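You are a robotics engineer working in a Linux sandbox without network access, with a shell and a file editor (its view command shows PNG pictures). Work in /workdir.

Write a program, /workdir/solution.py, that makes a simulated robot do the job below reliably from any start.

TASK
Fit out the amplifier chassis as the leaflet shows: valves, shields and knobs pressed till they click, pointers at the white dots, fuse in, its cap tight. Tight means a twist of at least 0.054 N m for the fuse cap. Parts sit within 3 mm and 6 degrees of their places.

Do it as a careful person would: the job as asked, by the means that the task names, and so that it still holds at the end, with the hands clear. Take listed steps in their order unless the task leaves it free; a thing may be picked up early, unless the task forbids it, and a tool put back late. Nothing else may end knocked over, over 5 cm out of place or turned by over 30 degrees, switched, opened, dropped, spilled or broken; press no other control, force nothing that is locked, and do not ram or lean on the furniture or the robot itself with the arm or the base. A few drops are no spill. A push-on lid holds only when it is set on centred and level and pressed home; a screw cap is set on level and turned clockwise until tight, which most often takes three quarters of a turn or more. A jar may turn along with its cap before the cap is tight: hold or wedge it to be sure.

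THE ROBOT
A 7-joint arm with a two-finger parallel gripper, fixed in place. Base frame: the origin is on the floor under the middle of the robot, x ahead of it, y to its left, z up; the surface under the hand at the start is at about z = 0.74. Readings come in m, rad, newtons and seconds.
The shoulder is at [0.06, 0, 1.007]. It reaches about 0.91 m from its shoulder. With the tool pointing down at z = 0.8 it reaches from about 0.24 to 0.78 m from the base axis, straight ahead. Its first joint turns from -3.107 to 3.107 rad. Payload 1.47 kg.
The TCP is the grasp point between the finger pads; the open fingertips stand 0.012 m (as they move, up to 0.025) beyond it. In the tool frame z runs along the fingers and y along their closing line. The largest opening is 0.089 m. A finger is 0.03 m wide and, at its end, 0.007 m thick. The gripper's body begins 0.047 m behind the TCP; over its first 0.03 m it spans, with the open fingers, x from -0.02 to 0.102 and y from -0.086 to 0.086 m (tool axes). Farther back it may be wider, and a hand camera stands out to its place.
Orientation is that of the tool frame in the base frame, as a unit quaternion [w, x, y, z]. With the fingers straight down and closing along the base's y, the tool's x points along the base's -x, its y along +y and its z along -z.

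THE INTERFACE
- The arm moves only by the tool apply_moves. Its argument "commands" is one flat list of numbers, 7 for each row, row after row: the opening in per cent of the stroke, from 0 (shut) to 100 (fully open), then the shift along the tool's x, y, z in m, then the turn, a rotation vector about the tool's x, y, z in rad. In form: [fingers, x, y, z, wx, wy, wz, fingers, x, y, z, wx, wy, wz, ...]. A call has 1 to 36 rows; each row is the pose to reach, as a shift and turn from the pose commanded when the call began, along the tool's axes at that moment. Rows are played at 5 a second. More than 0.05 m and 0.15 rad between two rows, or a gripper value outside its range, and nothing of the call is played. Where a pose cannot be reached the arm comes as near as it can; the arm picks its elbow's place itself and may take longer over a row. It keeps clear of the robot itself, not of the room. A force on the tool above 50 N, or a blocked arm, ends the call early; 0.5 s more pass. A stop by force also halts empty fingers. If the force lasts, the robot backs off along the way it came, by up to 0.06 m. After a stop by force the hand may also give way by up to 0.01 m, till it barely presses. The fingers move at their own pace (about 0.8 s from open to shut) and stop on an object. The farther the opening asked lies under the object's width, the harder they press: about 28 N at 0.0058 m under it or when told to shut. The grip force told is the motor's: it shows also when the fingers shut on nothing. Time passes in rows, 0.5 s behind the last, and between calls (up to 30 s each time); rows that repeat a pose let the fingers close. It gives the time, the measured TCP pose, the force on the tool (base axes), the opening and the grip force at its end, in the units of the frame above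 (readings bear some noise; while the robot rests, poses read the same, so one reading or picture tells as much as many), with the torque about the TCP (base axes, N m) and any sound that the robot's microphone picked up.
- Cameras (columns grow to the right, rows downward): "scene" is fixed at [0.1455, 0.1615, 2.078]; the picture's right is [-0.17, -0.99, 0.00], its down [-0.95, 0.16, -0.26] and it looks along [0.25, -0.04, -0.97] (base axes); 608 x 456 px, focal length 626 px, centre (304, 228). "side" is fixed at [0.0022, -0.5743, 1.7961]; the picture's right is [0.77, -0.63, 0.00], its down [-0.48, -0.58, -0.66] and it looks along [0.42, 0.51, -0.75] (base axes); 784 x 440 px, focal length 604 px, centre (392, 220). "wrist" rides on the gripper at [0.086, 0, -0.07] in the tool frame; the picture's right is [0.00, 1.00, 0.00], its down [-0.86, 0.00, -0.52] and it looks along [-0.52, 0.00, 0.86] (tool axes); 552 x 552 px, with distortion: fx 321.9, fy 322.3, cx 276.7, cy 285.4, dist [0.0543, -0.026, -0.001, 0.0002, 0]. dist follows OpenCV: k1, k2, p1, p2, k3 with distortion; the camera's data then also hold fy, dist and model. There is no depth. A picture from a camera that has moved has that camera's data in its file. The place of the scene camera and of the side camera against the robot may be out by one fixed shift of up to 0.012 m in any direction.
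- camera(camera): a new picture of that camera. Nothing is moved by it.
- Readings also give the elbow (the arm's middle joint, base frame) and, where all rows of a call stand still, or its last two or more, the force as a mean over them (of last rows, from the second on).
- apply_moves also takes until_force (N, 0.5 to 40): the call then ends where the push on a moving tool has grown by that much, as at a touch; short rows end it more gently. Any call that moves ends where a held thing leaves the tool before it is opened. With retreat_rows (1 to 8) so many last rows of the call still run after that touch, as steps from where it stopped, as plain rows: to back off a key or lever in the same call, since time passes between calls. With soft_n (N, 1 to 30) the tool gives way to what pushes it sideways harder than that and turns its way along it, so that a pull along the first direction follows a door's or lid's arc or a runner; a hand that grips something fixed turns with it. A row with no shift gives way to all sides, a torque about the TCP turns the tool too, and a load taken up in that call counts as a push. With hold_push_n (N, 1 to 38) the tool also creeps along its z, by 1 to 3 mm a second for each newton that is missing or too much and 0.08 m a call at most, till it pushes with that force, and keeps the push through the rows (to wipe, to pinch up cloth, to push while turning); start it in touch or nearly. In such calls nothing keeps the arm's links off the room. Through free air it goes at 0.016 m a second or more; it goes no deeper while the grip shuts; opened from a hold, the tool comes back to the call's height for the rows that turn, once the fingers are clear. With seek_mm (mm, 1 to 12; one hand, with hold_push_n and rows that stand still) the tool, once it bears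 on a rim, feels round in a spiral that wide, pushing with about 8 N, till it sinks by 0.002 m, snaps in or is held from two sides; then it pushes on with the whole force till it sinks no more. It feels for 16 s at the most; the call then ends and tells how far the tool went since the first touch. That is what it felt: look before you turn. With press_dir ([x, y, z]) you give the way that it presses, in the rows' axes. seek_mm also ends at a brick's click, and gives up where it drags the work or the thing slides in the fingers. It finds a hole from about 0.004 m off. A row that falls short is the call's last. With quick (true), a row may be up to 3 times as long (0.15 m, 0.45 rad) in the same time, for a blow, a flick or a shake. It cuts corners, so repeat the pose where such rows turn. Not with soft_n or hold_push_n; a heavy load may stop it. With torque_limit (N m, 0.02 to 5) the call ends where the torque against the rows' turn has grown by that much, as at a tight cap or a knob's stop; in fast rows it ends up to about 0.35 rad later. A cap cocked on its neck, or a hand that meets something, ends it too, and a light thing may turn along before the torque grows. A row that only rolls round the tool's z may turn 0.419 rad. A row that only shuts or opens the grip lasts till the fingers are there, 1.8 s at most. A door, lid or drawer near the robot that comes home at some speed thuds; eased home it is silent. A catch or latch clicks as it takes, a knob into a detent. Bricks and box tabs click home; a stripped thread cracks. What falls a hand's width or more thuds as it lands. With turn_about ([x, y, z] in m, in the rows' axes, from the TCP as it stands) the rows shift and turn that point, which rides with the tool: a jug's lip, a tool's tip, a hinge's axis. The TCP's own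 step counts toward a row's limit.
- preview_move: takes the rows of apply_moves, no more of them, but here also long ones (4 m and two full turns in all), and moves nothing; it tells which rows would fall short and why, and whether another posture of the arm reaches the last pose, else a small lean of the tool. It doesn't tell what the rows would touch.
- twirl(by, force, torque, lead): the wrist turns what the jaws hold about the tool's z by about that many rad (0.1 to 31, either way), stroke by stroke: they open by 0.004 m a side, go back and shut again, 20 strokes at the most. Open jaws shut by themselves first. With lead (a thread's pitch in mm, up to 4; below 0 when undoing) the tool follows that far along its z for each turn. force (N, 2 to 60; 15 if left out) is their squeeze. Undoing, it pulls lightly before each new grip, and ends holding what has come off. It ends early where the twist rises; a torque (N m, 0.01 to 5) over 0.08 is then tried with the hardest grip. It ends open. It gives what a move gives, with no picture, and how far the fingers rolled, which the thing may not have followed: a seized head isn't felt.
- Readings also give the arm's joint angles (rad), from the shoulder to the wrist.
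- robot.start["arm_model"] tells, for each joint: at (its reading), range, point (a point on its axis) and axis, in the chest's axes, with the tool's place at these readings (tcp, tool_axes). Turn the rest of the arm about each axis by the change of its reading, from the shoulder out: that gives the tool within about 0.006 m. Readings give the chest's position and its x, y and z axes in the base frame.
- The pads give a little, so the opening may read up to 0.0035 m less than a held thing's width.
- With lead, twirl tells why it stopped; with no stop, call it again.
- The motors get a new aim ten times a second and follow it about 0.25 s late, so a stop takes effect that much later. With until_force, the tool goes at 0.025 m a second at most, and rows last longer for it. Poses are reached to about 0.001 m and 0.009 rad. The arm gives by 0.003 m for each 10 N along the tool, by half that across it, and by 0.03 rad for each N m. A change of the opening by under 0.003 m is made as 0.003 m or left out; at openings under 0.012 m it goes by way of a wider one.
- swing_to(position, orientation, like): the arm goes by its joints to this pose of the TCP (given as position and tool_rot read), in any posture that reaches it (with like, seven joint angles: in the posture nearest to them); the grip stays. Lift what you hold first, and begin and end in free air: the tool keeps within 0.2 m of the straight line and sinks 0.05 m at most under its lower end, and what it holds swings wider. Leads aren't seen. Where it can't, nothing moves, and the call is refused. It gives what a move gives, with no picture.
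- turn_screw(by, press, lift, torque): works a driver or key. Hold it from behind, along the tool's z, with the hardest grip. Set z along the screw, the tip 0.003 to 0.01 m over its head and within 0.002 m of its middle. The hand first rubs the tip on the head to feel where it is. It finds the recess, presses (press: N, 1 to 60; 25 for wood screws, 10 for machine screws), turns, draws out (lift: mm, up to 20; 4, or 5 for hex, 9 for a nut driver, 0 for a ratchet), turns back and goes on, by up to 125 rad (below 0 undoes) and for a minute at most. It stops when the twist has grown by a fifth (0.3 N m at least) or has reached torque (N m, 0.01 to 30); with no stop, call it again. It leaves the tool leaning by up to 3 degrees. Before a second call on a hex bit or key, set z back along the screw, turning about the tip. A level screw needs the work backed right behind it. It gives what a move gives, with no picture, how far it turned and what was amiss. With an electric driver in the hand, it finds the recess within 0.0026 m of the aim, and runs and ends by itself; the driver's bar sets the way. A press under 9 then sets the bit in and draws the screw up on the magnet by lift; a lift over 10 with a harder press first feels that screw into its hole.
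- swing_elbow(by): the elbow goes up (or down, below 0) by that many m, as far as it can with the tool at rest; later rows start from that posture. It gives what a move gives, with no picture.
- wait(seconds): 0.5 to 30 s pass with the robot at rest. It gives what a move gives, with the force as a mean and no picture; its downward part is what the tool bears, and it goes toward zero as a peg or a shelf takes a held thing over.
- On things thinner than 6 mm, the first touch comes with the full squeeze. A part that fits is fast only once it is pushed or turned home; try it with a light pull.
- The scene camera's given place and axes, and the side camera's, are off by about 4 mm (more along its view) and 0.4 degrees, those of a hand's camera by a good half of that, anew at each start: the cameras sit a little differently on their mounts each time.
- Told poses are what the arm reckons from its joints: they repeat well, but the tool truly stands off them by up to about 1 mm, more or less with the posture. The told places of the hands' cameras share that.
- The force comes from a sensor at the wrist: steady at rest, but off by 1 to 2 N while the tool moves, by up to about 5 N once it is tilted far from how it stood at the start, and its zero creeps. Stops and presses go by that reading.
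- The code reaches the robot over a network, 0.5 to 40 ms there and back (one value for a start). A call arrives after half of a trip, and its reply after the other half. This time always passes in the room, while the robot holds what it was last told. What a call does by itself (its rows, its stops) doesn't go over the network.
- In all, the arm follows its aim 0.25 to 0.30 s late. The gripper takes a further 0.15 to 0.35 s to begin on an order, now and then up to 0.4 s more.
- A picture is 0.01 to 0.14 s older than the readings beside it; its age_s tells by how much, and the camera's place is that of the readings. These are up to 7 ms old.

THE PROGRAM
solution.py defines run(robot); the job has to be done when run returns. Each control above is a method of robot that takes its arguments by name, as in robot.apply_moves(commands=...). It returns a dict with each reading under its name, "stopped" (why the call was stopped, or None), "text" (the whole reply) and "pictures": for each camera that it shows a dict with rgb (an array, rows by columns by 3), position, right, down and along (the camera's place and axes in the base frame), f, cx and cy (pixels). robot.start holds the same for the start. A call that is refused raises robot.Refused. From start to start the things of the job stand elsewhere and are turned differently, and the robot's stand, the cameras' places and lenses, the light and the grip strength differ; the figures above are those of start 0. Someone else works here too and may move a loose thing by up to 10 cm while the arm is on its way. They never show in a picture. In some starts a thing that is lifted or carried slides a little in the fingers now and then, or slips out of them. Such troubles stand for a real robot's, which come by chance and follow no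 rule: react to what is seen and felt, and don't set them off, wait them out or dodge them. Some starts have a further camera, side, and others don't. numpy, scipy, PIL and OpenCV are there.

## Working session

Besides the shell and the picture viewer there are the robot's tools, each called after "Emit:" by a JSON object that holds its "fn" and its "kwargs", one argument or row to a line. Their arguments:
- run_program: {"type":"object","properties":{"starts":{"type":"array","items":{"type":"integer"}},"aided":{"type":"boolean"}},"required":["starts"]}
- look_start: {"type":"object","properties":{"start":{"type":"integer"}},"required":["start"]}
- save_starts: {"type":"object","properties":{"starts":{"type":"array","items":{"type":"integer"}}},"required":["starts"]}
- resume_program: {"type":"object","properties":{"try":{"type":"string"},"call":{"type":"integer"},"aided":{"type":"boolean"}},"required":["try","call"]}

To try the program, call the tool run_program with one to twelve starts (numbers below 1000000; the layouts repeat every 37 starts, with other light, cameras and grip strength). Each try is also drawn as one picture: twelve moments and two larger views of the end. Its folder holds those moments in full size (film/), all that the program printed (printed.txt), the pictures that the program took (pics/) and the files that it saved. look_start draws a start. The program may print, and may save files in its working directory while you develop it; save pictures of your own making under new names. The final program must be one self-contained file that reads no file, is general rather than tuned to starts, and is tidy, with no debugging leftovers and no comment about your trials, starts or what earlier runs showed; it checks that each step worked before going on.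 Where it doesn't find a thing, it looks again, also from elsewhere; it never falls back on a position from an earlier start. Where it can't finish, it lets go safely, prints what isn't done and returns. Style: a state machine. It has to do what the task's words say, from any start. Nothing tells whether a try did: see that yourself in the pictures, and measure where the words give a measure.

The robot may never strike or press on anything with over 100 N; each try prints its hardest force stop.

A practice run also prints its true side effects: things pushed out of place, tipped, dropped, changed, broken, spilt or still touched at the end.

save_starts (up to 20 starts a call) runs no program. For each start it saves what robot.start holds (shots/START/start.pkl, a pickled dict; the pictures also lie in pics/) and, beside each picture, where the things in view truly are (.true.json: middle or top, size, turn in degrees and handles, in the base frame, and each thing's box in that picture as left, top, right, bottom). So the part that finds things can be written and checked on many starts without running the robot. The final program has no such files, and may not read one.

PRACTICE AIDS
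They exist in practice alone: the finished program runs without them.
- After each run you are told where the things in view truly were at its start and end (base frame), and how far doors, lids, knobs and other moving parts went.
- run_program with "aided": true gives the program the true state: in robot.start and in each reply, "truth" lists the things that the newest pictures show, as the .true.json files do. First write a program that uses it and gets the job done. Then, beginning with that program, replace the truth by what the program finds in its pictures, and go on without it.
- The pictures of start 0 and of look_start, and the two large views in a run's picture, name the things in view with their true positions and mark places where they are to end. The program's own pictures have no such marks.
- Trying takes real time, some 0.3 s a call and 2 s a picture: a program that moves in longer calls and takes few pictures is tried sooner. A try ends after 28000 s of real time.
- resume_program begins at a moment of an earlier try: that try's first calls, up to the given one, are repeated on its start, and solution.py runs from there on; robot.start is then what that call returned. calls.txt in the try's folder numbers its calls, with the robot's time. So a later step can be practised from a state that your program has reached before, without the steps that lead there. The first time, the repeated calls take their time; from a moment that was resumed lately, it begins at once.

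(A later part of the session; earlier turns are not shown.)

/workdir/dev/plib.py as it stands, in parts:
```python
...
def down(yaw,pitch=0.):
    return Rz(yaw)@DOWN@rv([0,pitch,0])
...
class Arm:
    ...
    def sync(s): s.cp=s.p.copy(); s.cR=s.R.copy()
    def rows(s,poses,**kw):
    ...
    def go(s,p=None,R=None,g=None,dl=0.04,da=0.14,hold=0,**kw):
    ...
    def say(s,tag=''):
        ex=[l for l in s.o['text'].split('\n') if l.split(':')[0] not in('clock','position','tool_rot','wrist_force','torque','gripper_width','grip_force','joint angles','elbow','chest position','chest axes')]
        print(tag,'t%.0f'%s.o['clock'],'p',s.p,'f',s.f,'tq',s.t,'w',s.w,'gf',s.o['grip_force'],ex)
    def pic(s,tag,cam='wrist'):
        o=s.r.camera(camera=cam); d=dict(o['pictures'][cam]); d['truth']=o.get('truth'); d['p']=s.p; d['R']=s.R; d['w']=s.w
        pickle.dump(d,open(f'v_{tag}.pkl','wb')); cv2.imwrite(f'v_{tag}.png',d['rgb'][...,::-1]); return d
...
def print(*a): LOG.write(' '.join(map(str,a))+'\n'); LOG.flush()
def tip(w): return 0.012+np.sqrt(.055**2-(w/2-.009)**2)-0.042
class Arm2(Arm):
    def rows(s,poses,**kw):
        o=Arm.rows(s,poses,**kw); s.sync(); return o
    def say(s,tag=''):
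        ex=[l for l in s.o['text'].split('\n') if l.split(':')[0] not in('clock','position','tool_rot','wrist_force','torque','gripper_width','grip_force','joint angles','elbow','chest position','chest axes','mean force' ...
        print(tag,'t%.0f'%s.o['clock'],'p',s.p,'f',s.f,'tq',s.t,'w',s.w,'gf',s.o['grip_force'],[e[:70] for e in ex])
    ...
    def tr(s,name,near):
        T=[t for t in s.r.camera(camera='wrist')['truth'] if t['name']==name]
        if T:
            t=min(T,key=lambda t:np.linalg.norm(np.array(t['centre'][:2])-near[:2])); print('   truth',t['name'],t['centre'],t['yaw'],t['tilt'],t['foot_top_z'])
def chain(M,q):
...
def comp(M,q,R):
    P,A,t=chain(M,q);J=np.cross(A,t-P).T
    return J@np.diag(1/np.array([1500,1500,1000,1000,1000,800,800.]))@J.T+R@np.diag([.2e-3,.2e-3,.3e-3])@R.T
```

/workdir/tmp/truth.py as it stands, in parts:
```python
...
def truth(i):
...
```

Emit:
{"fn": "run_program", "kwargs": {
  "starts": [11,48],
  "aided": true
}}

```text
start 11: the program ran to its end; ended at 131 s after 119 calls; force stops 0; side effects: none; picture: runs/007_start11/film.png
truly, at the start (base frame, m): amplifier chassis middle [0.485, 0.0, 0.796], turned -90.0 degrees; amplifier fuse middle [0.41, -0.263, 0.761], turned -82.0 degrees; small valve middle [0.576, 0.194, 0.751], turned -15.0 degrees; small valve middle [0.492, 0.316, 0.784], turned -90.0 degrees; small valve middle [0.428, 0.246, 0.784], turned -90.0 degrees; valve shield middle [0.523, -0.215, 0.77], turned 98.0 degrees; valve shield middle [0.545, -0.315, 0.787], turned -82.0 degrees; black output valve middle [0.557, 0.316, 0.795], turned -90.0 degrees; black output valve middle [0.427, 0.316, 0.795], turned -90.0 degrees; brown rectifier valve middle [0.493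, 0.246, 0.792], turned -90.0 degrees; red knob middle [0.481, -0.324, 0.766], turned -32.0 degrees; cream knob middle [0.471, -0.255, 0.766], turned -152.0 degrees; fuse cap middle [0.42, -0.333, 0.767], turned -82.0 degrees; valve block middle [0.493, 0.281, 0.751], turned -90.0 degrees
truly, at the end (base frame, m): amplifier chassis middle [0.485, 0.0, 0.796], turned -90.0 degrees; amplifier fuse middle [0.41, -0.263, 0.761], turned -82.0 degrees; small valve middle [0.576, 0.194, 0.751], turned -15.0 degrees; small valve middle [0.492, 0.316, 0.784], turned -90.0 degrees; small valve middle [0.479, 0.122, 0.825], turned -90.0 degrees; valve shield middle [0.523, -0.214, 0.77], turned 98.0 degrees; valve shield middle [0.479, 0.122, 0.827], turned -76.0 degrees; black output valve middle [0.557, 0.316, 0.795], turned -90.0 degrees; black output valve middle [0.427, 0.315, 0.795], turned -90.0 degrees; brown rectifier valve middle [0.545, 0.0, 0.839], turned -90.0 degrees; red knob middle [0.421, 0.122, 0.807], turned -90.0 degrees; cream knob middle [0.471, -0.255, 0.766], turned -152.0 degrees; fuse cap middle [0.42, -0.333, 0.767], turned -82.0 degrees; valve block middle [0.493, 0.281, 0.751], turned -90.0 degrees; amplifier leaflet middle [0.75, -0.083, 0.873], turned -91.0 degrees

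start 48: the program crashed; ended at 33 s after 38 calls; force stops 0; side effects: none; picture: runs/007_start48/film.png
truly, at the start (base frame, m): amplifier chassis middle [0.485, 0.0, 0.796], turned -90.0 degrees; amplifier fuse middle [0.41, -0.263, 0.761], turned -82.0 degrees; small valve middle [0.576, 0.194, 0.751], turned -15.0 degrees; small valve middle [0.492, 0.316, 0.784], turned -90.0 degrees; small valve middle [0.428, 0.246, 0.784], turned -90.0 degrees; valve shield middle [0.523, -0.215, 0.77], turned 98.0 degrees; valve shield middle [0.545, -0.315, 0.787], turned -82.0 degrees; black output valve middle [0.557, 0.316, 0.795], turned -90.0 degrees; black output valve middle [0.427, 0.316, 0.795], turned -90.0 degrees; brown rectifier valve middle [0.493, 0.246, 0.792], turned -90.0 degrees; red knob middle [0.481, -0.324, 0.766], turned -32.0 degrees; cream knob middle [0.471, -0.255, 0.766], turned -152.0 degrees; fuse cap middle [0.42, -0.333, 0.767], turned -82.0 degrees; fittings block middle [0.476, -0.289, 0.748], turned -82.0 degrees; amplifier leaflet middle [0.75, -0.083, 0.873], turned -91.0 degrees
truly, at the end (base frame, m): amplifier chassis middle [0.485, 0.0, 0.796], turned -90.0 degrees; amplifier fuse middle [0.41, -0.263, 0.761], turned -82.0 degrees; small valve middle [0.576, 0.194, 0.751], turned -15.0 degrees; small valve middle [0.492, 0.316, 0.784], turned -90.0 degrees; small valve middle [0.428, 0.246, 0.784], turned -90.0 degrees; valve shield middle [0.523, -0.215, 0.77], turned 98.0 degrees; valve shield middle [0.545, -0.315, 0.787], turned -82.0 degrees; black output valve middle [0.557, 0.316, 0.795], turned -90.0 degrees; black output valve middle [0.427, 0.316, 0.795], turned -90.0 degrees; brown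 rectifier valve middle [0.493, 0.246, 0.792], turned -90.0 degrees; red knob middle [0.481, -0.324, 0.766], turned -32.0 degrees; cream knob middle [0.471, -0.255, 0.766], turned -152.0 degrees; fuse cap middle [0.42, -0.333, 0.767], turned -82.0 degrees; valve block middle [0.493, 0.281, 0.751], turned -90.0 degrees; amplifier leaflet middle [0.75, -0.083, 0.873], turned -91.0 degrees; fittings block middle [0.476, -0.289, 0.748], turned -82.0 degrees
Traceback (most recent call last):
  File "solution.py", line 103, in run
    job('small valve',(0.428,0.246),0.780,0.022,W(-.122,-.006),0.780+0.041,.854)
    ~~~^^^^^^^^^^^^^^^^^^^^^^^^^^^^^^^^^^^^^^^^^^^^^^^^^^^^^^^^^^^^^^^^^^^^^^^^^
  File "solution.py", line 92, in job
    a.go([*dst+off,z-.01],Rd,dl=0.004,until_force=3);a.say('touch');a.tr(name,dst)
    ~~~~^^^^^^^^^^^^^^^^^^^^^^^^^^^^^^^^^^^^^^^^^^^^
  File "solution.py", line 35, in go
    o=s.rows(P[k:k+m],**kw)
  File "solution.py", line 53, in rows
    o=Arm.rows(s,poses,**kw); s.sync(); return o
  File "solution.py", line 22, in rows
    o=s.take(s.r.apply_moves(commands=c,**kw))
             ~~~~~~~~~~~~~~~^^^^^^^^^^^^^^^^^
Refused: row 1 steps farther than a row can; nothing moved
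```

```bash
cd /workdir; ls -l --time-style=full-iso runs/00[78]*/log.txt;  cat runs/007*/log.txt; grep -E "==|snap|truth" runs/008*/log.txt
```

```text
-rw-r--r-- 1 agent agent 7558 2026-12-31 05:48:26.989294973 +0000 runs/007_start11/log.txt
-rw-r--r-- 1 agent agent 1337 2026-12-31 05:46:11.487416126 +0000 runs/007_start48/log.txt
zero [array([430. , 200.2, 970.1]), array([429.9, 200.1, 970.1]), array([429.9, 200.2, 970.1]), array([429.9, 200.1, 970.1]), array([429.9, 200.2, 970.1])]
zero3 [array([429.9, 200.1, 970.1]), array([429.9, 200.1, 970.1]), array([429.9, 200.1, 970.1])]
tiny [array([429.9, 200.2, 970.1]), array([429.9, 200.2, 970.1]), array([429.7, 200.4, 969.1]), array([429.7, 200.4, 969.2]), array([429.7, 200.4, 969.2])]
5mm [array([429.6, 200.2, 963.7]), array([430.4, 200.3, 968.6]), array([430.1, 200.3, 963.3]), array([429.9, 200.4, 969.2]), array([429.7, 199.9, 963.5]), array([429.8, 200.3, 969.2])]
5mmuf [array([429.6, 200.1, 963.5]), array([429.3, 200.1, 968.5]), array([429.4, 199.8, 963.2]), array([430.3, 200.3, 969. ]), array([429.8, 200.3, 963.3]), array([430.1, 200. , 968.3])]
grip [array([430.1, 200. , 968.3]), array([430.1, 200.1, 968.3]), array([430.1, 200. , 968.3]), array([430.1, 200.1, 968.3])]
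== small valve
at t32 p [0.429  0.245  0.8049] f [ 0.  -0.1  0.1] tq [0.01 0.   0.01] w 0.04 gf 0.1 []
grip t33 p [0.4287 0.2452 0.8051] f [ 0.2 -0.4 -0.1] tq [0.05 0.02 0.01] w 0.0208 gf 21.8 []
pre t37 p [0.4798 0.1223 0.8706] f [ 0.3 -0.2 -0.2] tq [0.01 0.05 0.  ] w 0.0208 gf 22.1 []
touch t39 p [0.4799 0.1225 0.8525] f [ 0.2 -0.1  1. ] tq [ 0.    0.02 -0.01] w 0.0208 gf 21.7 ['stopped in row 7: the force on the tool changed by as much as was aske']
   truth small valve [0.48, 0.122, 0.832] -90.0 0 [0.803, 0.861]
open t40 p [0.4799 0.1225 0.8524] f [0.1 0.1 0.2] tq [-0.02  0.01  0.  ] w 0.03 gf 0.0 []
   truth small valve [0.48, 0.122, 0.833] -90.0 1 [0.804, 0.862]
shut t43 p [0.4797 0.1223 0.8976] f [ 0.5 -0.1  0.1] tq [0.01 0.07 0.  ] w 0.0 gf 22.3 []
touch t44 p [0.4799 0.1226 0.8843] f [ 0.4 -0.1  1.1] tq [0.   0.07 0.01] w 0.0 gf 22.1 ['stopped in row 6: the force on the tool changed by as much as was aske']
   truth small valve [0.48, 0.122, 0.832] -90.0 1 [0.803, 0.861]
[-0.2058 -0.0683 -0.5758]
push t46 p [0.4786 0.1219 0.8828] f [ 0.3 -0.2  6.3] tq [0.01 0.05 0.  ] w 0.0 gf 22.9 []
push t47 p [0.4782 0.1217 0.8804] f [ 0.3 -0.3 12. ] tq [0.   0.03 0.  ] w 0.0 gf 22.2 []
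push t48 p [0.4778 0.1224 0.8776] f [ 1.7  0.5 13.6] tq [0.   0.04 0.  ] w 0.0 gf 21.9 ['heard: snap']
push t49 p [0.478  0.1226 0.8774] f [ 2.9  0.6 20.4] tq [-0.04 -0.02  0.  ] w 0.0 gf 22.2 []
   truth small valve [0.479, 0.122, 0.825] -90.0 0 [0.796, 0.854]
back t51 p [0.4783 0.123  0.8799] f [ 0.4 -0.2  0.2] tq [ 0.02  0.04 -0.01] w 0.0 gf 23.0 []
   truth small valve [0.479, 0.122, 0.825] -90.0 1 [0.796, 0.854]
== valve shield
at t56 p [ 0.5443 -0.3154  0.8096] f [0.4 0.1 0.1] tq [-0.01  0.05  0.  ] w 0.0464 gf 0.1 []
grip t59 p [ 0.5444 -0.3153  0.8097] f [0.4 0.  0. ] tq [0.   0.06 0.  ] w 0.0281 gf 27.0 []
pre t64 p [0.4796 0.1208 0.9185] f [0.3 0.  0.1] tq [0.   0.03 0.  ] w 0.0281 gf 27.2 []
touch t68 p [0.4788 0.1219 0.8564] f [ 0.2 -0.2  0.1] tq [0.02 0.02 0.  ] w 0.0281 gf 27.0 ['stopped in row 17: the force on the tool changed by as much as was ask']
   truth valve shield [0.48, 0.123, 0.834] -81.0 2 [0.802, 0.866]
open t69 p [0.4789 0.122  0.8565] f [ 0.1 -0.1  0.2] tq [0.01 0.01 0.  ] w 0.036 gf 0.1 []
   truth valve shield [0.479, 0.122, 0.828] -76.0 0 [0.796, 0.859]
shut t72 p [0.4789 0.122  0.9023] f [ 0.4 -0.1  0. ] tq [ 0.01  0.07 -0.01] w 0.0 gf 22.8 []
touch t74 p [0.4801 0.1221 0.883 ] f [ 0.1 -0.2  0.8] tq [ 0.03  0.01 -0.01] w 0.0 gf 22.1 ['stopped in row 7: the force on the tool changed by as much as was aske']
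   truth valve shield [0.479, 0.122, 0.828] -76.0 0 [0.796, 0.859]
[-0.2084 -0.0672 -0.5793]
push t75 p [0.4799 0.122  0.8827] f [ 0.1 -0.1  8.2] tq [-0.02  0.04 -0.01] w 0.0 gf 22.4 []
push t76 p [0.4798 0.1218 0.8825] f [-0.1 -0.5 15.9] tq [-0.02  0.06  0.  ] w 0.0 gf 22.3 []
push t77 p [0.4793 0.1218 0.8812] f [ 0.  -1.7 22.1] tq [-0.12  0.12  0.  ] w 0.0 gf 22.1 ['heard: snap']
push t78 p [0.4792 0.1217 0.8812] f [ 0.1 -0.3 29.4] tq [-0.16  0.21 -0.01] w 0.0 gf 22.0 []
   truth valve shield [0.479, 0.122, 0.827] -76.0 0 [0.795, 0.858]
back t80 p [0.4798 0.1221 0.8815] f [1.  0.1 3.6] tq [ 0.04  0.04 -0.02] w 0.0 gf 21.8 []
   truth valve shield [0.479, 0.122, 0.827] -76.0 0 [0.795, 0.858]
   truth small valve [0.479, 0.122, 0.825] -90.0 1 [0.796, 0.854]
== brown rectifier valve
at t84 p [0.4926 0.2456 0.819 ] f [ 0.  -0.5  0.2] tq [ 0.08 -0.01  0.  ] w 0.0548 gf 0.1 []
grip t86 p [0.4923 0.2453 0.8187] f [ 0.1 -0.3  0.4] tq [0.05 0.02 0.  ] w 0.0356 gf 16.8 []
pre t90 p [ 0.5447 -0.0003  0.8909] f [ 0.4  0.  -0.3] tq [0.01 0.04 0.  ] w 0.0356 gf 16.3 []
touch t92 p [0.5453 0.     0.8749] f [ 0.2 -0.3  0.7] tq [ 0.07  0.01 -0.01] w 0.0356 gf 16.1 ['stopped in row 6: the force on the tool changed by as much as was aske']
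   truth brown rectifier valve [0.546, 0.0, 0.849] -90.0 1 [0.806, 0.892]
open t93 p [0.5453 0.     0.8749] f [ 0.2 -0.4  0.2] tq [ 0.05  0.02 -0.01] w 0.0452 gf 0.1 []
   truth brown rectifier valve [0.546, 0.0, 0.849] -90.0 1 [0.806, 0.892]
shut t96 p [ 0.5456 -0.      0.9249] f [ 0.1 -0.1  0. ] tq [0.01 0.01 0.  ] w 0.0 gf 20.1 []
touch t97 p [0.5455 0.0007 0.9146] f [ 0.1 -0.4  0.8] tq [0.05 0.01 0.  ] w 0.0 gf 22.2 ['stopped in row 5: the force on the tool changed by as much as was aske']
   truth brown rectifier valve [0.546, 0.0, 0.848] -90.0 1 [0.805, 0.891]
[-0.2042 -0.0038 -0.6189]
push t98 p [0.5452 0.0002 0.9136] f [ 0.5 -0.1  6.7] tq [-0.01  0.02 -0.01] w 0.0 gf 21.9 []
push t100 p [0.5442 0.0005 0.9104] f [ 0.2 -0.4 10.3] tq [ 0.01 -0.04  0.  ] w 0.0 gf 22.4 []
push t101 p [0.5447 0.0004 0.9093] f [ 0.8 -0.3 16.7] tq [-0.04 -0.02  0.01] w 0.0 gf 22.1 []
push t102 p [0.5435 0.0008 0.9052] f [ 1.5 -1.  17.8] tq [ 0.03 -0.07  0.  ] w 0.0 gf 21.5 ['heard: snap']
   truth brown rectifier valve [0.545, 0.0, 0.839] -90.0 0 [0.796, 0.882]
back t103 p [0.5441 0.001  0.9112] f [ 0.3 -0.1  0.1] tq [0.01 0.04 0.  ] w 0.0 gf 20.2 []
   truth brown rectifier valve [0.545, 0.0, 0.839] -90.0 0 [0.796, 0.882]
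== red knob
at t108 p [ 0.4815 -0.3242  0.7884] f [ 0.1 -0.5  0.4] tq [0.07 0.   0.  ] w 0.0369 gf 0.0 []
grip t110 p [ 0.4813 -0.3241  0.7883] f [ 0.  -0.2  0.3] tq [ 0.03 -0.01  0.  ] w 0.0196 gf 28.2 []
pre t116 p [0.4223 0.1228 0.8561] f [ 0.3 -0.4  0.4] tq [0.05 0.06 0.  ] w 0.0196 gf 27.3 []
touch t118 p [0.4223 0.1223 0.8385] f [ 0.2 -0.3  0.3] tq [0.03 0.03 0.  ] w 0.0192 gf 27.5 ['stopped in row 7: the force on the tool changed by as much as was aske']
   truth red knob [0.423, 0.122, 0.819] -90.0 1 [0.808, 0.829]
open t119 p [0.4224 0.1222 0.8386] f [ 0.1 -0.1  0.4] tq [0.02 0.02 0.01] w 0.0272 gf 0.1 []
   truth red knob [0.421, 0.122, 0.808] -90.0 0 [0.798, 0.819]
shut t121 p [0.4216 0.1222 0.8614] f [ 0.3 -0.1 -0.1] tq [0.02 0.04 0.  ] w 0.0 gf 21.0 []
touch t123 p [0.421  0.1218 0.8425] f [0.3 0.  1.4] tq [0.   0.04 0.  ] w 0.0 gf 21.8 ['stopped in row 7: the force on the tool changed by as much as was aske']
   truth red knob [0.421, 0.122, 0.808] -90.0 0 [0.798, 0.819]
[-0.2176 -0.0655 -0.5261]
push t124 p [0.4214 0.122  0.8423] f [-0.8 -0.5  9.7] tq [0.  0.1 0. ] w 0.0 gf 22.2 []
push t125 p [0.4212 0.122  0.8421] f [-1.  -0.6 16.7] tq [0.   0.12 0.  ] w 0.0 gf 21.8 []
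push t126 p [0.421  0.122  0.8412] f [-1.  -1.  23.7] tq [0.   0.2  0.01] w 0.0 gf 22.0 ['heard: snap']
push t128 p [0.4208 0.1219 0.8411] f [-1.1 -1.2 30.7] tq [-0.01  0.27  0.  ] w 0.0 gf 22.3 []
   truth red knob [0.421, 0.122, 0.807] -90.0 0 [0.797, 0.817]
back t129 p [0.4213 0.122  0.8413] f [ 0.4 -0.5  4.3] tq [0.06 0.08 0.01] w 0.0 gf 22.3 []
   truth red knob [0.421, 0.122, 0.807] -90.0 0 [0.797, 0.817]
zero [array([443. ,  33.6, 998. ]), array([443. ,  33.7, 998.1]), array([443. ,  33.7, 998. ]), array([443. ,  33.7, 998.1]), array([443. ,  33.7, 998.1])]
zero3 [array([443. ,  33.7, 998.1]), array([443. ,  33.7, 998. ]), array([443. ,  33.7, 998.1])]
tiny [array([443. ,  33.7, 998.1]), array([443. ,  33.7, 996.9]), array([443. ,  33.7, 997.1]), array([443. ,  33.7, 997.1]), array([443.2,  33.7, 995.9])]
5mm [array([443.1,  33.7, 994.2]), array([443.2,  33.5, 998.5]), array([443.1,  33.7, 993.9]), array([443.1,  33.3, 998.9]), array([443. ,  34.1, 994.1]), array([443. ,  33.3, 998.5])]
5mmuf [array([443. ,  33.7, 993.9]), array([443.1,  33.5, 998.8]), array([442.9,  33.8, 993.7]), array([443.1,  33.7, 998.8]), array([442.8,  33.6, 994.1]), array([443. ,  33.2, 998.8])]
grip [array([442.9,  33.3, 998.9]), array([442.9,  33.3, 998.9]), array([442.9,  33.3, 998.9]), array([442.9,  33.3, 998.9])]
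== small valve
at t29 p [0.4429 0.0333 0.9989] f [-0.1  0.1  0. ] tq [-0.01 -0.03  0.01] w 0.04 gf 0.1 ['out of reach, approached as far as the arm can: row 1 (row 1: joint 7 ']
grip t30 p [0.4429 0.0333 0.9989] f [0.2 0.  0. ] tq [0.   0.02 0.01] w 0.0149 gf 0.2 []
pre t33 p [0.4429 0.0333 0.9989] f [ 0.2 -0.2  0. ] tq [0.02 0.02 0.01] w 0.0149 gf 0.0 ['out of reach, approached as far as the arm can: row 1 (row 1: joint 7 ']grep: runs/008*/log.txt: No such file or directory
```

```bash
cd /workdir
cat > dev/p5.py <<'E'
def W(x,y): return np.array([0.485+y,-x])
def run(robot):
    a=Arm(robot);M=robot.start['arm_model']
    R=down(-2.356)
    which=0 if robot.start['position'][1]>0.15 and robot.start['position'][1]<0.16 else 1
    if a.q[6]>0: a.go([.43,0,1.0],down(2.0))
    a.go([.43,.0,.97],R)
    def job(name,src,foot,ztip,d,dst,rim,low,Rp=R,Rd=R,top=None):
        print('==',name)
        a.go([*src,0.95],Rp,g=(d+.018)/.0888*100)
        a.go([*src,ztip+tip(d)],Rp)
        a.rows([(max(0,d-.008)/.0888*100,a.cp,a.cR)])
        x=Rp[:,0];off=Rd[:2,0]*(x[:2]@(a.p[:2]-src));h=a.p[2]-foot
        a.go([*src,0.97],Rp);a.go([*dst+off,0.97],Rd)
        v=comp(M,a.q,a.R)@[0,0,-1]
        for e in (-4,-3,-2,-1.3,-.7,.7,1.3,2,3,4,0) if 'shield' not in name else (-2,-1,1,2,0):
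            p=np.array([*dst+off+[0,e/1000],rim+h+0.004])
            a.go(p,Rd);a.go(p-[0,0,.004],Rd);p0=a.p.copy()
            a.go(a.cp+v*low,Rd,dl=0.0015,hold=1)
            print(e,'from',np.round((p0[:2]-dst-off)*1000,1),'to',np.round((a.p[:2]-dst-off)*1000,1),'foot %.4f'%(a.p[2]-h),a.f,'snap' in a.o['text'])
            if e: a.go(p,Rd,dl=0.003)
        a.rows([((d+.008)/.0888*100,a.cp,a.cR)])
        if top:
            a.go([*dst,top+0.044],Rd); a.rows([(0,a.cp,a.cR)]);a.go([*dst,top+0.03],Rd)
            a.go(a.cp+v*32,dl=0.002);print(a.f,'snap' in a.o['text']);a.go(a.cp-v*32,dl=0.004)
        a.go([*dst,0.97],Rd)
    if which==0:
        job('small valve',(0.428,0.246),.755,0.780,0.022,W(-.122,-.006),0.804,8,top=.854)
        job('valve shield',(0.545,-0.315),.756,0.785,0.028,W(-.122,-.006),0.803,8)
        job('brown rectifier valve',(0.4925,0.246),.75,0.795,0.037,W(0,.06),0.808,8)
    else:
        job('red knob',(0.481,-0.324),.756,0.763,0.019,W(-.122,-.064),0.809,8)
        job('amplifier fuse',(0.410,-0.263),.745,0.767,0.006,W(.126,-.064),0.805,8)
        job('fuse cap',(0.420,-0.333),.756,0.763,0.022,W(.126,-.064),0.805,8)
E
cat dev/plib.py dev/p5.py > solution.py
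```

```text
(no output)
```

Emit:
{"fn": "run_program", "kwargs": {
  "starts": [11,48]
}}

```text
start 11: the program ran to its end; ended at 158 s after 132 calls; force stops 1, the hardest at 50 N; side effects: none; picture: runs/008_start11/film.png
truly, at the start (base frame, m): amplifier chassis middle [0.485, 0.0, 0.796], turned -90.0 degrees; amplifier fuse middle [0.41, -0.263, 0.761], turned -82.0 degrees; small valve middle [0.576, 0.194, 0.751], turned -15.0 degrees; small valve middle [0.492, 0.316, 0.784], turned -90.0 degrees; small valve middle [0.428, 0.246, 0.784], turned -90.0 degrees; valve shield middle [0.523, -0.215, 0.77], turned 98.0 degrees; valve shield middle [0.545, -0.315, 0.787], turned -82.0 degrees; black output valve middle [0.557, 0.316, 0.795], turned -90.0 degrees; black output valve middle [0.427, 0.316, 0.795], turned -90.0 degrees; brown rectifier valve middle [0.493, 0.246, 0.792], turned -90.0 degrees; red knob middle [0.481, -0.324, 0.766], turned -32.0 degrees; cream knob middle [0.471, -0.255, 0.766], turned -152.0 degrees; fuse cap middle [0.42, -0.333, 0.767], turned -82.0 degrees; valve block middle [0.493, 0.281, 0.751], turned -90.0 degrees
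truly, at the end (base frame, m): amplifier chassis middle [0.485, 0.0, 0.796], turned -90.0 degrees; amplifier fuse middle [0.41, -0.263, 0.761], turned -82.0 degrees; small valve middle [0.576, 0.194, 0.751], turned -15.0 degrees; small valve middle [0.492, 0.316, 0.784], turned -90.0 degrees; small valve middle [0.479, 0.122, 0.825], turned -90.0 degrees; valve shield middle [0.523, -0.215, 0.77], turned 98.0 degrees; valve shield middle [0.479, 0.122, 0.828], turned -78.0 degrees; black output valve middle [0.557, 0.316, 0.795], turned -90.0 degrees; black output valve middle [0.427, 0.316, 0.795], turned -90.0 degrees; brown rectifier valve middle [0.545, -0.001, 0.849], turned -89.0 degrees; red knob middle [0.481, -0.324, 0.766], turned -32.0 degrees; cream knob middle [0.471, -0.255, 0.766], turned -152.0 degrees; fuse cap middle [0.42, -0.333, 0.767], turned -82.0 degrees; amplifier leaflet middle [0.75, -0.083, 0.873], turned -91.0 degrees; valve block middle [0.492, 0.281, 0.751], turned -90.0 degrees; fittings block middle [0.476, -0.289, 0.748], turned -82.0 degrees

start 48: the program ran to its end; ended at 178 s after 152 calls; force stops 0; side effects: none; picture: runs/008_start48/film.png
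truly, at the start (base frame, m): amplifier chassis middle [0.485, 0.0, 0.796], turned -90.0 degrees; amplifier fuse middle [0.41, -0.263, 0.761], turned -82.0 degrees; small valve middle [0.576, 0.194, 0.751], turned -15.0 degrees; small valve middle [0.492, 0.316, 0.784], turned -90.0 degrees; small valve middle [0.428, 0.246, 0.784], turned -90.0 degrees; valve shield middle [0.523, -0.215, 0.77], turned 98.0 degrees; valve shield middle [0.545, -0.315, 0.787], turned -82.0 degrees; black output valve middle [0.557, 0.316, 0.795], turned -90.0 degrees; black output valve middle [0.427, 0.316, 0.795], turned -90.0 degrees; brown rectifier valve middle [0.493, 0.246, 0.792], turned -90.0 degrees; red knob middle [0.481, -0.324, 0.766], turned -32.0 degrees; cream knob middle [0.471, -0.255, 0.766], turned -152.0 degrees; fuse cap middle [0.42, -0.333, 0.767], turned -82.0 degrees; fittings block middle [0.476, -0.289, 0.748], turned -82.0 degrees; amplifier leaflet middle [0.75, -0.083, 0.873], turned -91.0 degrees
truly, at the end (base frame, m): amplifier chassis middle [0.483, 0.001, 0.796], turned -91.0 degrees; small valve middle [0.576, 0.194, 0.751], turned -15.0 degrees; small valve middle [0.492, 0.316, 0.784], turned -90.0 degrees; small valve middle [0.428, 0.246, 0.784], turned -90.0 degrees; valve shield middle [0.523, -0.214, 0.77], turned 98.0 degrees; valve shield middle [0.545, -0.315, 0.787], turned -82.0 degrees; black output valve middle [0.557, 0.316, 0.795], turned -90.0 degrees; black output valve middle [0.427, 0.316, 0.795], turned -90.0 degrees; brown rectifier valve middle [0.493, 0.246, 0.792], turned -90.0 degrees; red knob middle [0.421, 0.123, 0.808], turned -44.0 degrees; cream knob middle [0.471, -0.255, 0.766], turned -152.0 degrees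; fuse cap middle [0.418, -0.125, 0.812], turned -90.0 degrees; fittings block middle [0.476, -0.289, 0.748], turned -82.0 degrees; amplifier leaflet middle [0.75, -0.083, 0.873], turned -91.0 degrees
```

```bash
cd /workdir; cat runs/008*/log.txt
```

```text
== small valve
-4 from [-0.4 -4.2] to [-0.1 -4.2] foot 0.8028 [-0.3 -0.3  5.6] False
-3 from [ 0.  -3.2] to [-0.2 -2.2] foot 0.8026 [1.3 1.9 4.8] False
-2 from [-0.5 -2.2] to [-0.3 -1. ] foot 0.8019 [0.8 1.4 3.9] False
-1.3 from [-0.4 -1.3] to [-0.4 -0.9] foot 0.8018 [0.6 0.7 4. ] False
-0.7 from [ 0.  -0.5] to [-0.5 -0.5] foot 0.8017 [0.5 0.1 4.2] False
0.7 from [-0.4  0.8] to [-0.3  1. ] foot 0.8018 [ 0.4 -0.3  4.5] False
1.3 from [0.  1.1] to [-0.2  1.2] foot 0.8019 [ 0.6 -0.1  4.5] False
2 from [-0.1  2.4] to [-0.9  1.8] foot 0.8018 [ 0.7 -0.9  4.4] False
3 from [-0.3  3. ] to [-0.3  1.9] foot 0.8015 [ 0.5 -1.4  4.9] False
4 from [-0.3  4. ] to [0.  2.3] foot 0.8017 [ 0.3 -2.6  5.1] False
0 from [-0.4 -0.4] to [-0.4 -0.5] foot 0.8015 [ 0.6 -0.2  4.3] False
[0.6 0.  1.4] True
== valve shield
-2 from [ 0.2 -2.3] to [ 0.4 -2.2] foot 0.8030 [-2.  -0.7  9.4] False
-1 from [ 0.1 -1.2] to [ 0.  -1.2] foot 0.8024 [-1.9 -0.7  9.2] False
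1 from [0.4 1. ] to [0.5 1.4] foot 0.8029 [-1.7 -0.2  8.7] False
2 from [0.2 1.6] to [0.2 1.8] foot 0.8025 [-2.5 -0.6  9.2] False
0 from [-0.2 -0.4] to [-0.8 -0.1] foot 0.7982 [2.3 1.4 0.4] False
== brown rectifier valve
-4 from [ 0.1 -4.2] to [ 0.4 -4.1] foot 0.8083 [ 0.  -0.9  9.8] False
-3 from [ 0.3 -3. ] to [ 0.5 -2.8] foot 0.8083 [-0.7  0.8  9.5] False
-2 from [ 0.3 -2.2] to [ 0.1 -0.9] foot 0.8063 [0.7 2.8 6.2] False
-1.3 from [-0.2 -0.8] to [-0.1 -0.7] foot 0.8053 [-0.1  1.2  4.3] False
-0.7 from [ 0.2 -1.4] to [-0.7 -0.6] foot 0.8052 [0.3 0.  4.7] False
0.7 from [0.  0.4] to [-0.2 -0.1] foot 0.8059 [ 0.5 -1.2  4.8] False
1.3 from [0.  1.6] to [-0.1 -0.4] foot 0.8057 [ 0.3 -1.9  6.2] False
2 from [0. 1.] to [0.3 0.4] foot 0.8061 [-0.2 -2.4  5.4] False
3 from [-0.1  2.2] to [-0.2  1.3] foot 0.8064 [ 0.9 -3.   6.1] False
4 from [0.3 3.8] to [0.5 3.7] foot 0.8081 [-0.2 -0.7  9.9] False
0 from [-0.2 -0.1] to [ 0.  -0.2] foot 0.8051 [0.4 0.3 4.4] False
== red knob
-4 from [-0.1 -3.7] to [ 0.1 -3.6] foot 0.8093 [-1.4 -0.5  9.5] False
-3 from [ 0.6 -2.6] to [ 0.2 -2.7] foot 0.8092 [-1.  -0.4  9.3] False
-2 from [-0.4 -1.7] to [-0.2 -1.3] foot 0.8079 [-1.3  1.7  5.9] False
-1.3 from [ 0.5 -1.3] to [-0.4 -0.7] foot 0.8068 [0.1 0.7 4.5] False
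-0.7 from [ 0.4 -0.5] to [-0.6 -0.5] foot 0.8054 [2.1 1.  1.3] False
0.7 from [0.3 0.7] to [-0.5 -0. ] foot 0.8048 [ 1.4 -2.3  0.2] False
1.3 from [0.2 1.4] to [-0.5 -0.1] foot 0.8051 [ 2.4 -1.3  1.2] False
2 from [-0.1  1.5] to [-0.2  0.9] foot 0.8074 [ 0.2 -2.5  5.3] False
3 from [0.2 3.1] to [0.3 3. ] foot 0.8087 [0.  0.3 7.1] False
4 from [-0.3  3.8] to [0.1 4. ] foot 0.8089 [-1.8 -0.5  8.1] False
0 from [0.3 0.1] to [-0.2 -0. ] foot 0.8067 [0.7 0.  3.3] False
== amplifier fuse
-4 from [ 0.1 -4.1] to [ 0.4 -4.3] foot 0.8051 [-1.1 -0.2  7.6] False
-3 from [-0.  -3.1] to [ 0.2 -3.4] foot 0.8049 [-1.3  0.   7.5] False
-2 from [-0.2 -2.1] to [ 0.1 -2.1] foot 0.8049 [-1.5  0.1  7.6] False
-1.3 from [ 0.3 -1.3] to [ 0.3 -1.6] foot 0.8050 [-1.3 -0.2  7.7] False
-0.7 from [-0.  -0.2] to [0.2 0. ] foot 0.8033 [0.2 2.  5.2] False
0.7 from [0.3 0.2] to [-0.3  0.6] foot 0.8013 [2.5 0.5 0.8] False
1.3 from [0.2 1.7] to [-0.3  1.1] foot 0.8013 [ 2.6 -1.7  0.4] False
2 from [0.5 1.9] to [0.4 1.7] foot 0.8033 [ 0.2 -2.1  4.8] False
3 from [-0.1  3.1] to [0.3 2.9] foot 0.8046 [-1.1 -0.1  7.5] False
4 from [0.8 4. ] to [0.1 3.7] foot 0.8046 [-1.2  0.1  7.6] False
0 from [ 0.5 -0.5] to [-0.1  0.1] foot 0.8015 [2.6 0.7 1.1] False
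== fuse cap
-4 from [ 1.9 -4.3] to [ 2.  -4.5] foot 0.8087 [-2.3  0.1 15.6] False
-3 from [ 1.2 -3.6] to [ 1.5 -3.8] foot 0.8087 [-2.3 -0.1 15.5] False
-2 from [ 1.3 -1.9] to [ 2.  -2.2] foot 0.8085 [-1.2  0.3 14.3] False
-1.3 from [ 1.  -1.4] to [ 1.8 -1.4] foot 0.8085 [-2.4  0.3 15.1] False
-0.7 from [ 0.2 -0.5] to [-0.6 -0.5] foot 0.8011 [2.  2.  2.2] False
0.7 from [-1.5  0.1] to [-1.6  0.1] foot 0.8013 [-2.4 -2.3  2.3] False
1.3 from [-1.9  0.3] to [-2.   0.3] foot 0.8014 [-2.9 -2.   1.7] False
2 from [-2.4  0.8] to [-2.4  0.8] foot 0.8012 [-4.9 -2.8  3.1] False
3 from [-2.8  1.1] to [-2.8  1.1] foot 0.8013 [-6.4 -5.2  3.4] False
4 from [-3.3  1. ] to [-3.2  1. ] foot 0.8014 [-6.6 -5.2  3.3] False
0 from [-3.2  0.9] to [-3.2  0.9] foot 0.8015 [-9.5  2.   1.5] False
```

```bash
cd /workdir
sed -n 48,62p runs/008_start11/calls.txt; cat runs/008_start11/printed.txt
```

```text
48 55.9 s apply_moves
49 57.4 s apply_moves
50 59.0 s apply_moves
51 59.9 s apply_moves
52 61.3 s apply_moves
53 62.0 s apply_moves
54 64.3 s apply_moves
55 66.1 s apply_moves
56 67.0 s apply_moves
57 70.0 s apply_moves
58 71.3 s apply_moves
59 73.6 s apply_moves
60 75.1 s apply_moves
61 78.1 s apply_moves
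62 79.2 s apply_moves
```

```bash
cd /workdir; python3 - <<'E'
import sys; sys.path.insert(0,'tmp')
from truth import *
L=[[(t['name'],t['centre'],t['yaw'],t['tilt'],t['foot_top_z'][0]) for t in truth(i)] for i in range(37)]
open('dev/layouts.py','w').write('LAY='+repr(L)+'\n')
E
cat > dev/p6.py <<'E'
def run(robot):
    a=Arm(robot)
    ch=[t for t in robot.start['truth'] if 'chassis' in t['name']][0]['centre']
    T=min(LAY,key=lambda T:np.linalg.norm(np.array(T[0][1])-ch))
    bear=lambda p:np.arctan2(p[1],p[0]-.06)
    st={'roll':a.q[6]+(bear(a.p)-np.pi-a.q[6]+np.pi)%(2*np.pi)-np.pi,'pitch':0}
    def to(p,roll,pitch):
        p=np.array(p);p0=a.cp.copy();y0=bear(p0)-np.pi-st['roll'];y1=bear(p)-np.pi-roll
        n=int(max(np.linalg.norm(p-p0)/.04,(abs(y1-y0)+abs(pitch-st['pitch']))/.14))+1
        P=[(100,p0+(p-p0)*k/n,down(y0+(y1-y0)*k/n,st['pitch']+(pitch-st['pitch'])*k/n)) for k in range(1,n+1)]
        P+=P[-1:]
        for k in range(0,len(P),20): a.rows(P[k:k+20])
        a.say();st.update(roll=roll,pitch=pitch)
        if np.linalg.norm(a.p-p)>.003:a.sync()
    b=bear(ch)
    order=np.arange(-3,4)*0.3
    if bear(a.p)>b: order=order[::-1]
    for k,d in enumerate(order):
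        roll=np.sign(st['roll'])*1.57
        R=down(b+d-np.pi-roll,0.3)
        p=np.array([.06+.55*np.cos(b+d),.55*np.sin(b+d),1.15])-R@[.086,0,-.07]
        to(p,roll+bear(p)-b-d,0.3);a.pic(f's{k}')
    a.pic('scene','scene')
    def close(c,roll,back,tag,z=0.885,pitch=0):
        c=np.array(c[:2]);R=down(bear(c)-np.pi-roll)
        p=c+back*R[:2,0];r=np.linalg.norm(p-[.06,0]);m=min(0.70,np.linalg.norm(c-[.06,0])+.02)
        if r>m:p=[.06,0]+(p-[.06,0])*m/r
        to([*p,z],roll,pitch);a.pic(tag)
    sg=np.sign(st['roll'])
    for j,(n,c,yaw,tilt,foot) in sorted(enumerate(T),key=lambda t:-bear(t[1][1])*order[-1]):
        if 'chassis' in n:
            yw=np.radians(yaw);c=np.array(c[:2])-0.04*np.array([-np.sin(yw),np.cos(yw)])
            for k,(roll,z,pitch) in enumerate(((2.3,.93,0),(.8,.97,.45),(-.8,.93,0),(-2.3,.92,.45))): close(c,roll*sg,0,f'ch{k}',z,pitch)
            sg=-sg
        elif 'block' in n or 'leaflet' in n: pass
        elif tilt>3 or foot<.743:
            for k,(roll,back) in enumerate(((2.4,0.06),(0.8,0),(-1.3,0.04))): close(c,roll*sg,back,f'p{j}_{k}')
            sg=-sg
        elif 'valve' not in n or 'shield' in n or 'brown' in n:
            close(c,st['roll']-np.sign(st['roll'])*1.3,0,f'p{j}_0');sg=np.sign(st['roll'])
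E
cat dev/plib.py dev/layouts.py dev/p6.py > solution.py
```

```text
(no output)
```

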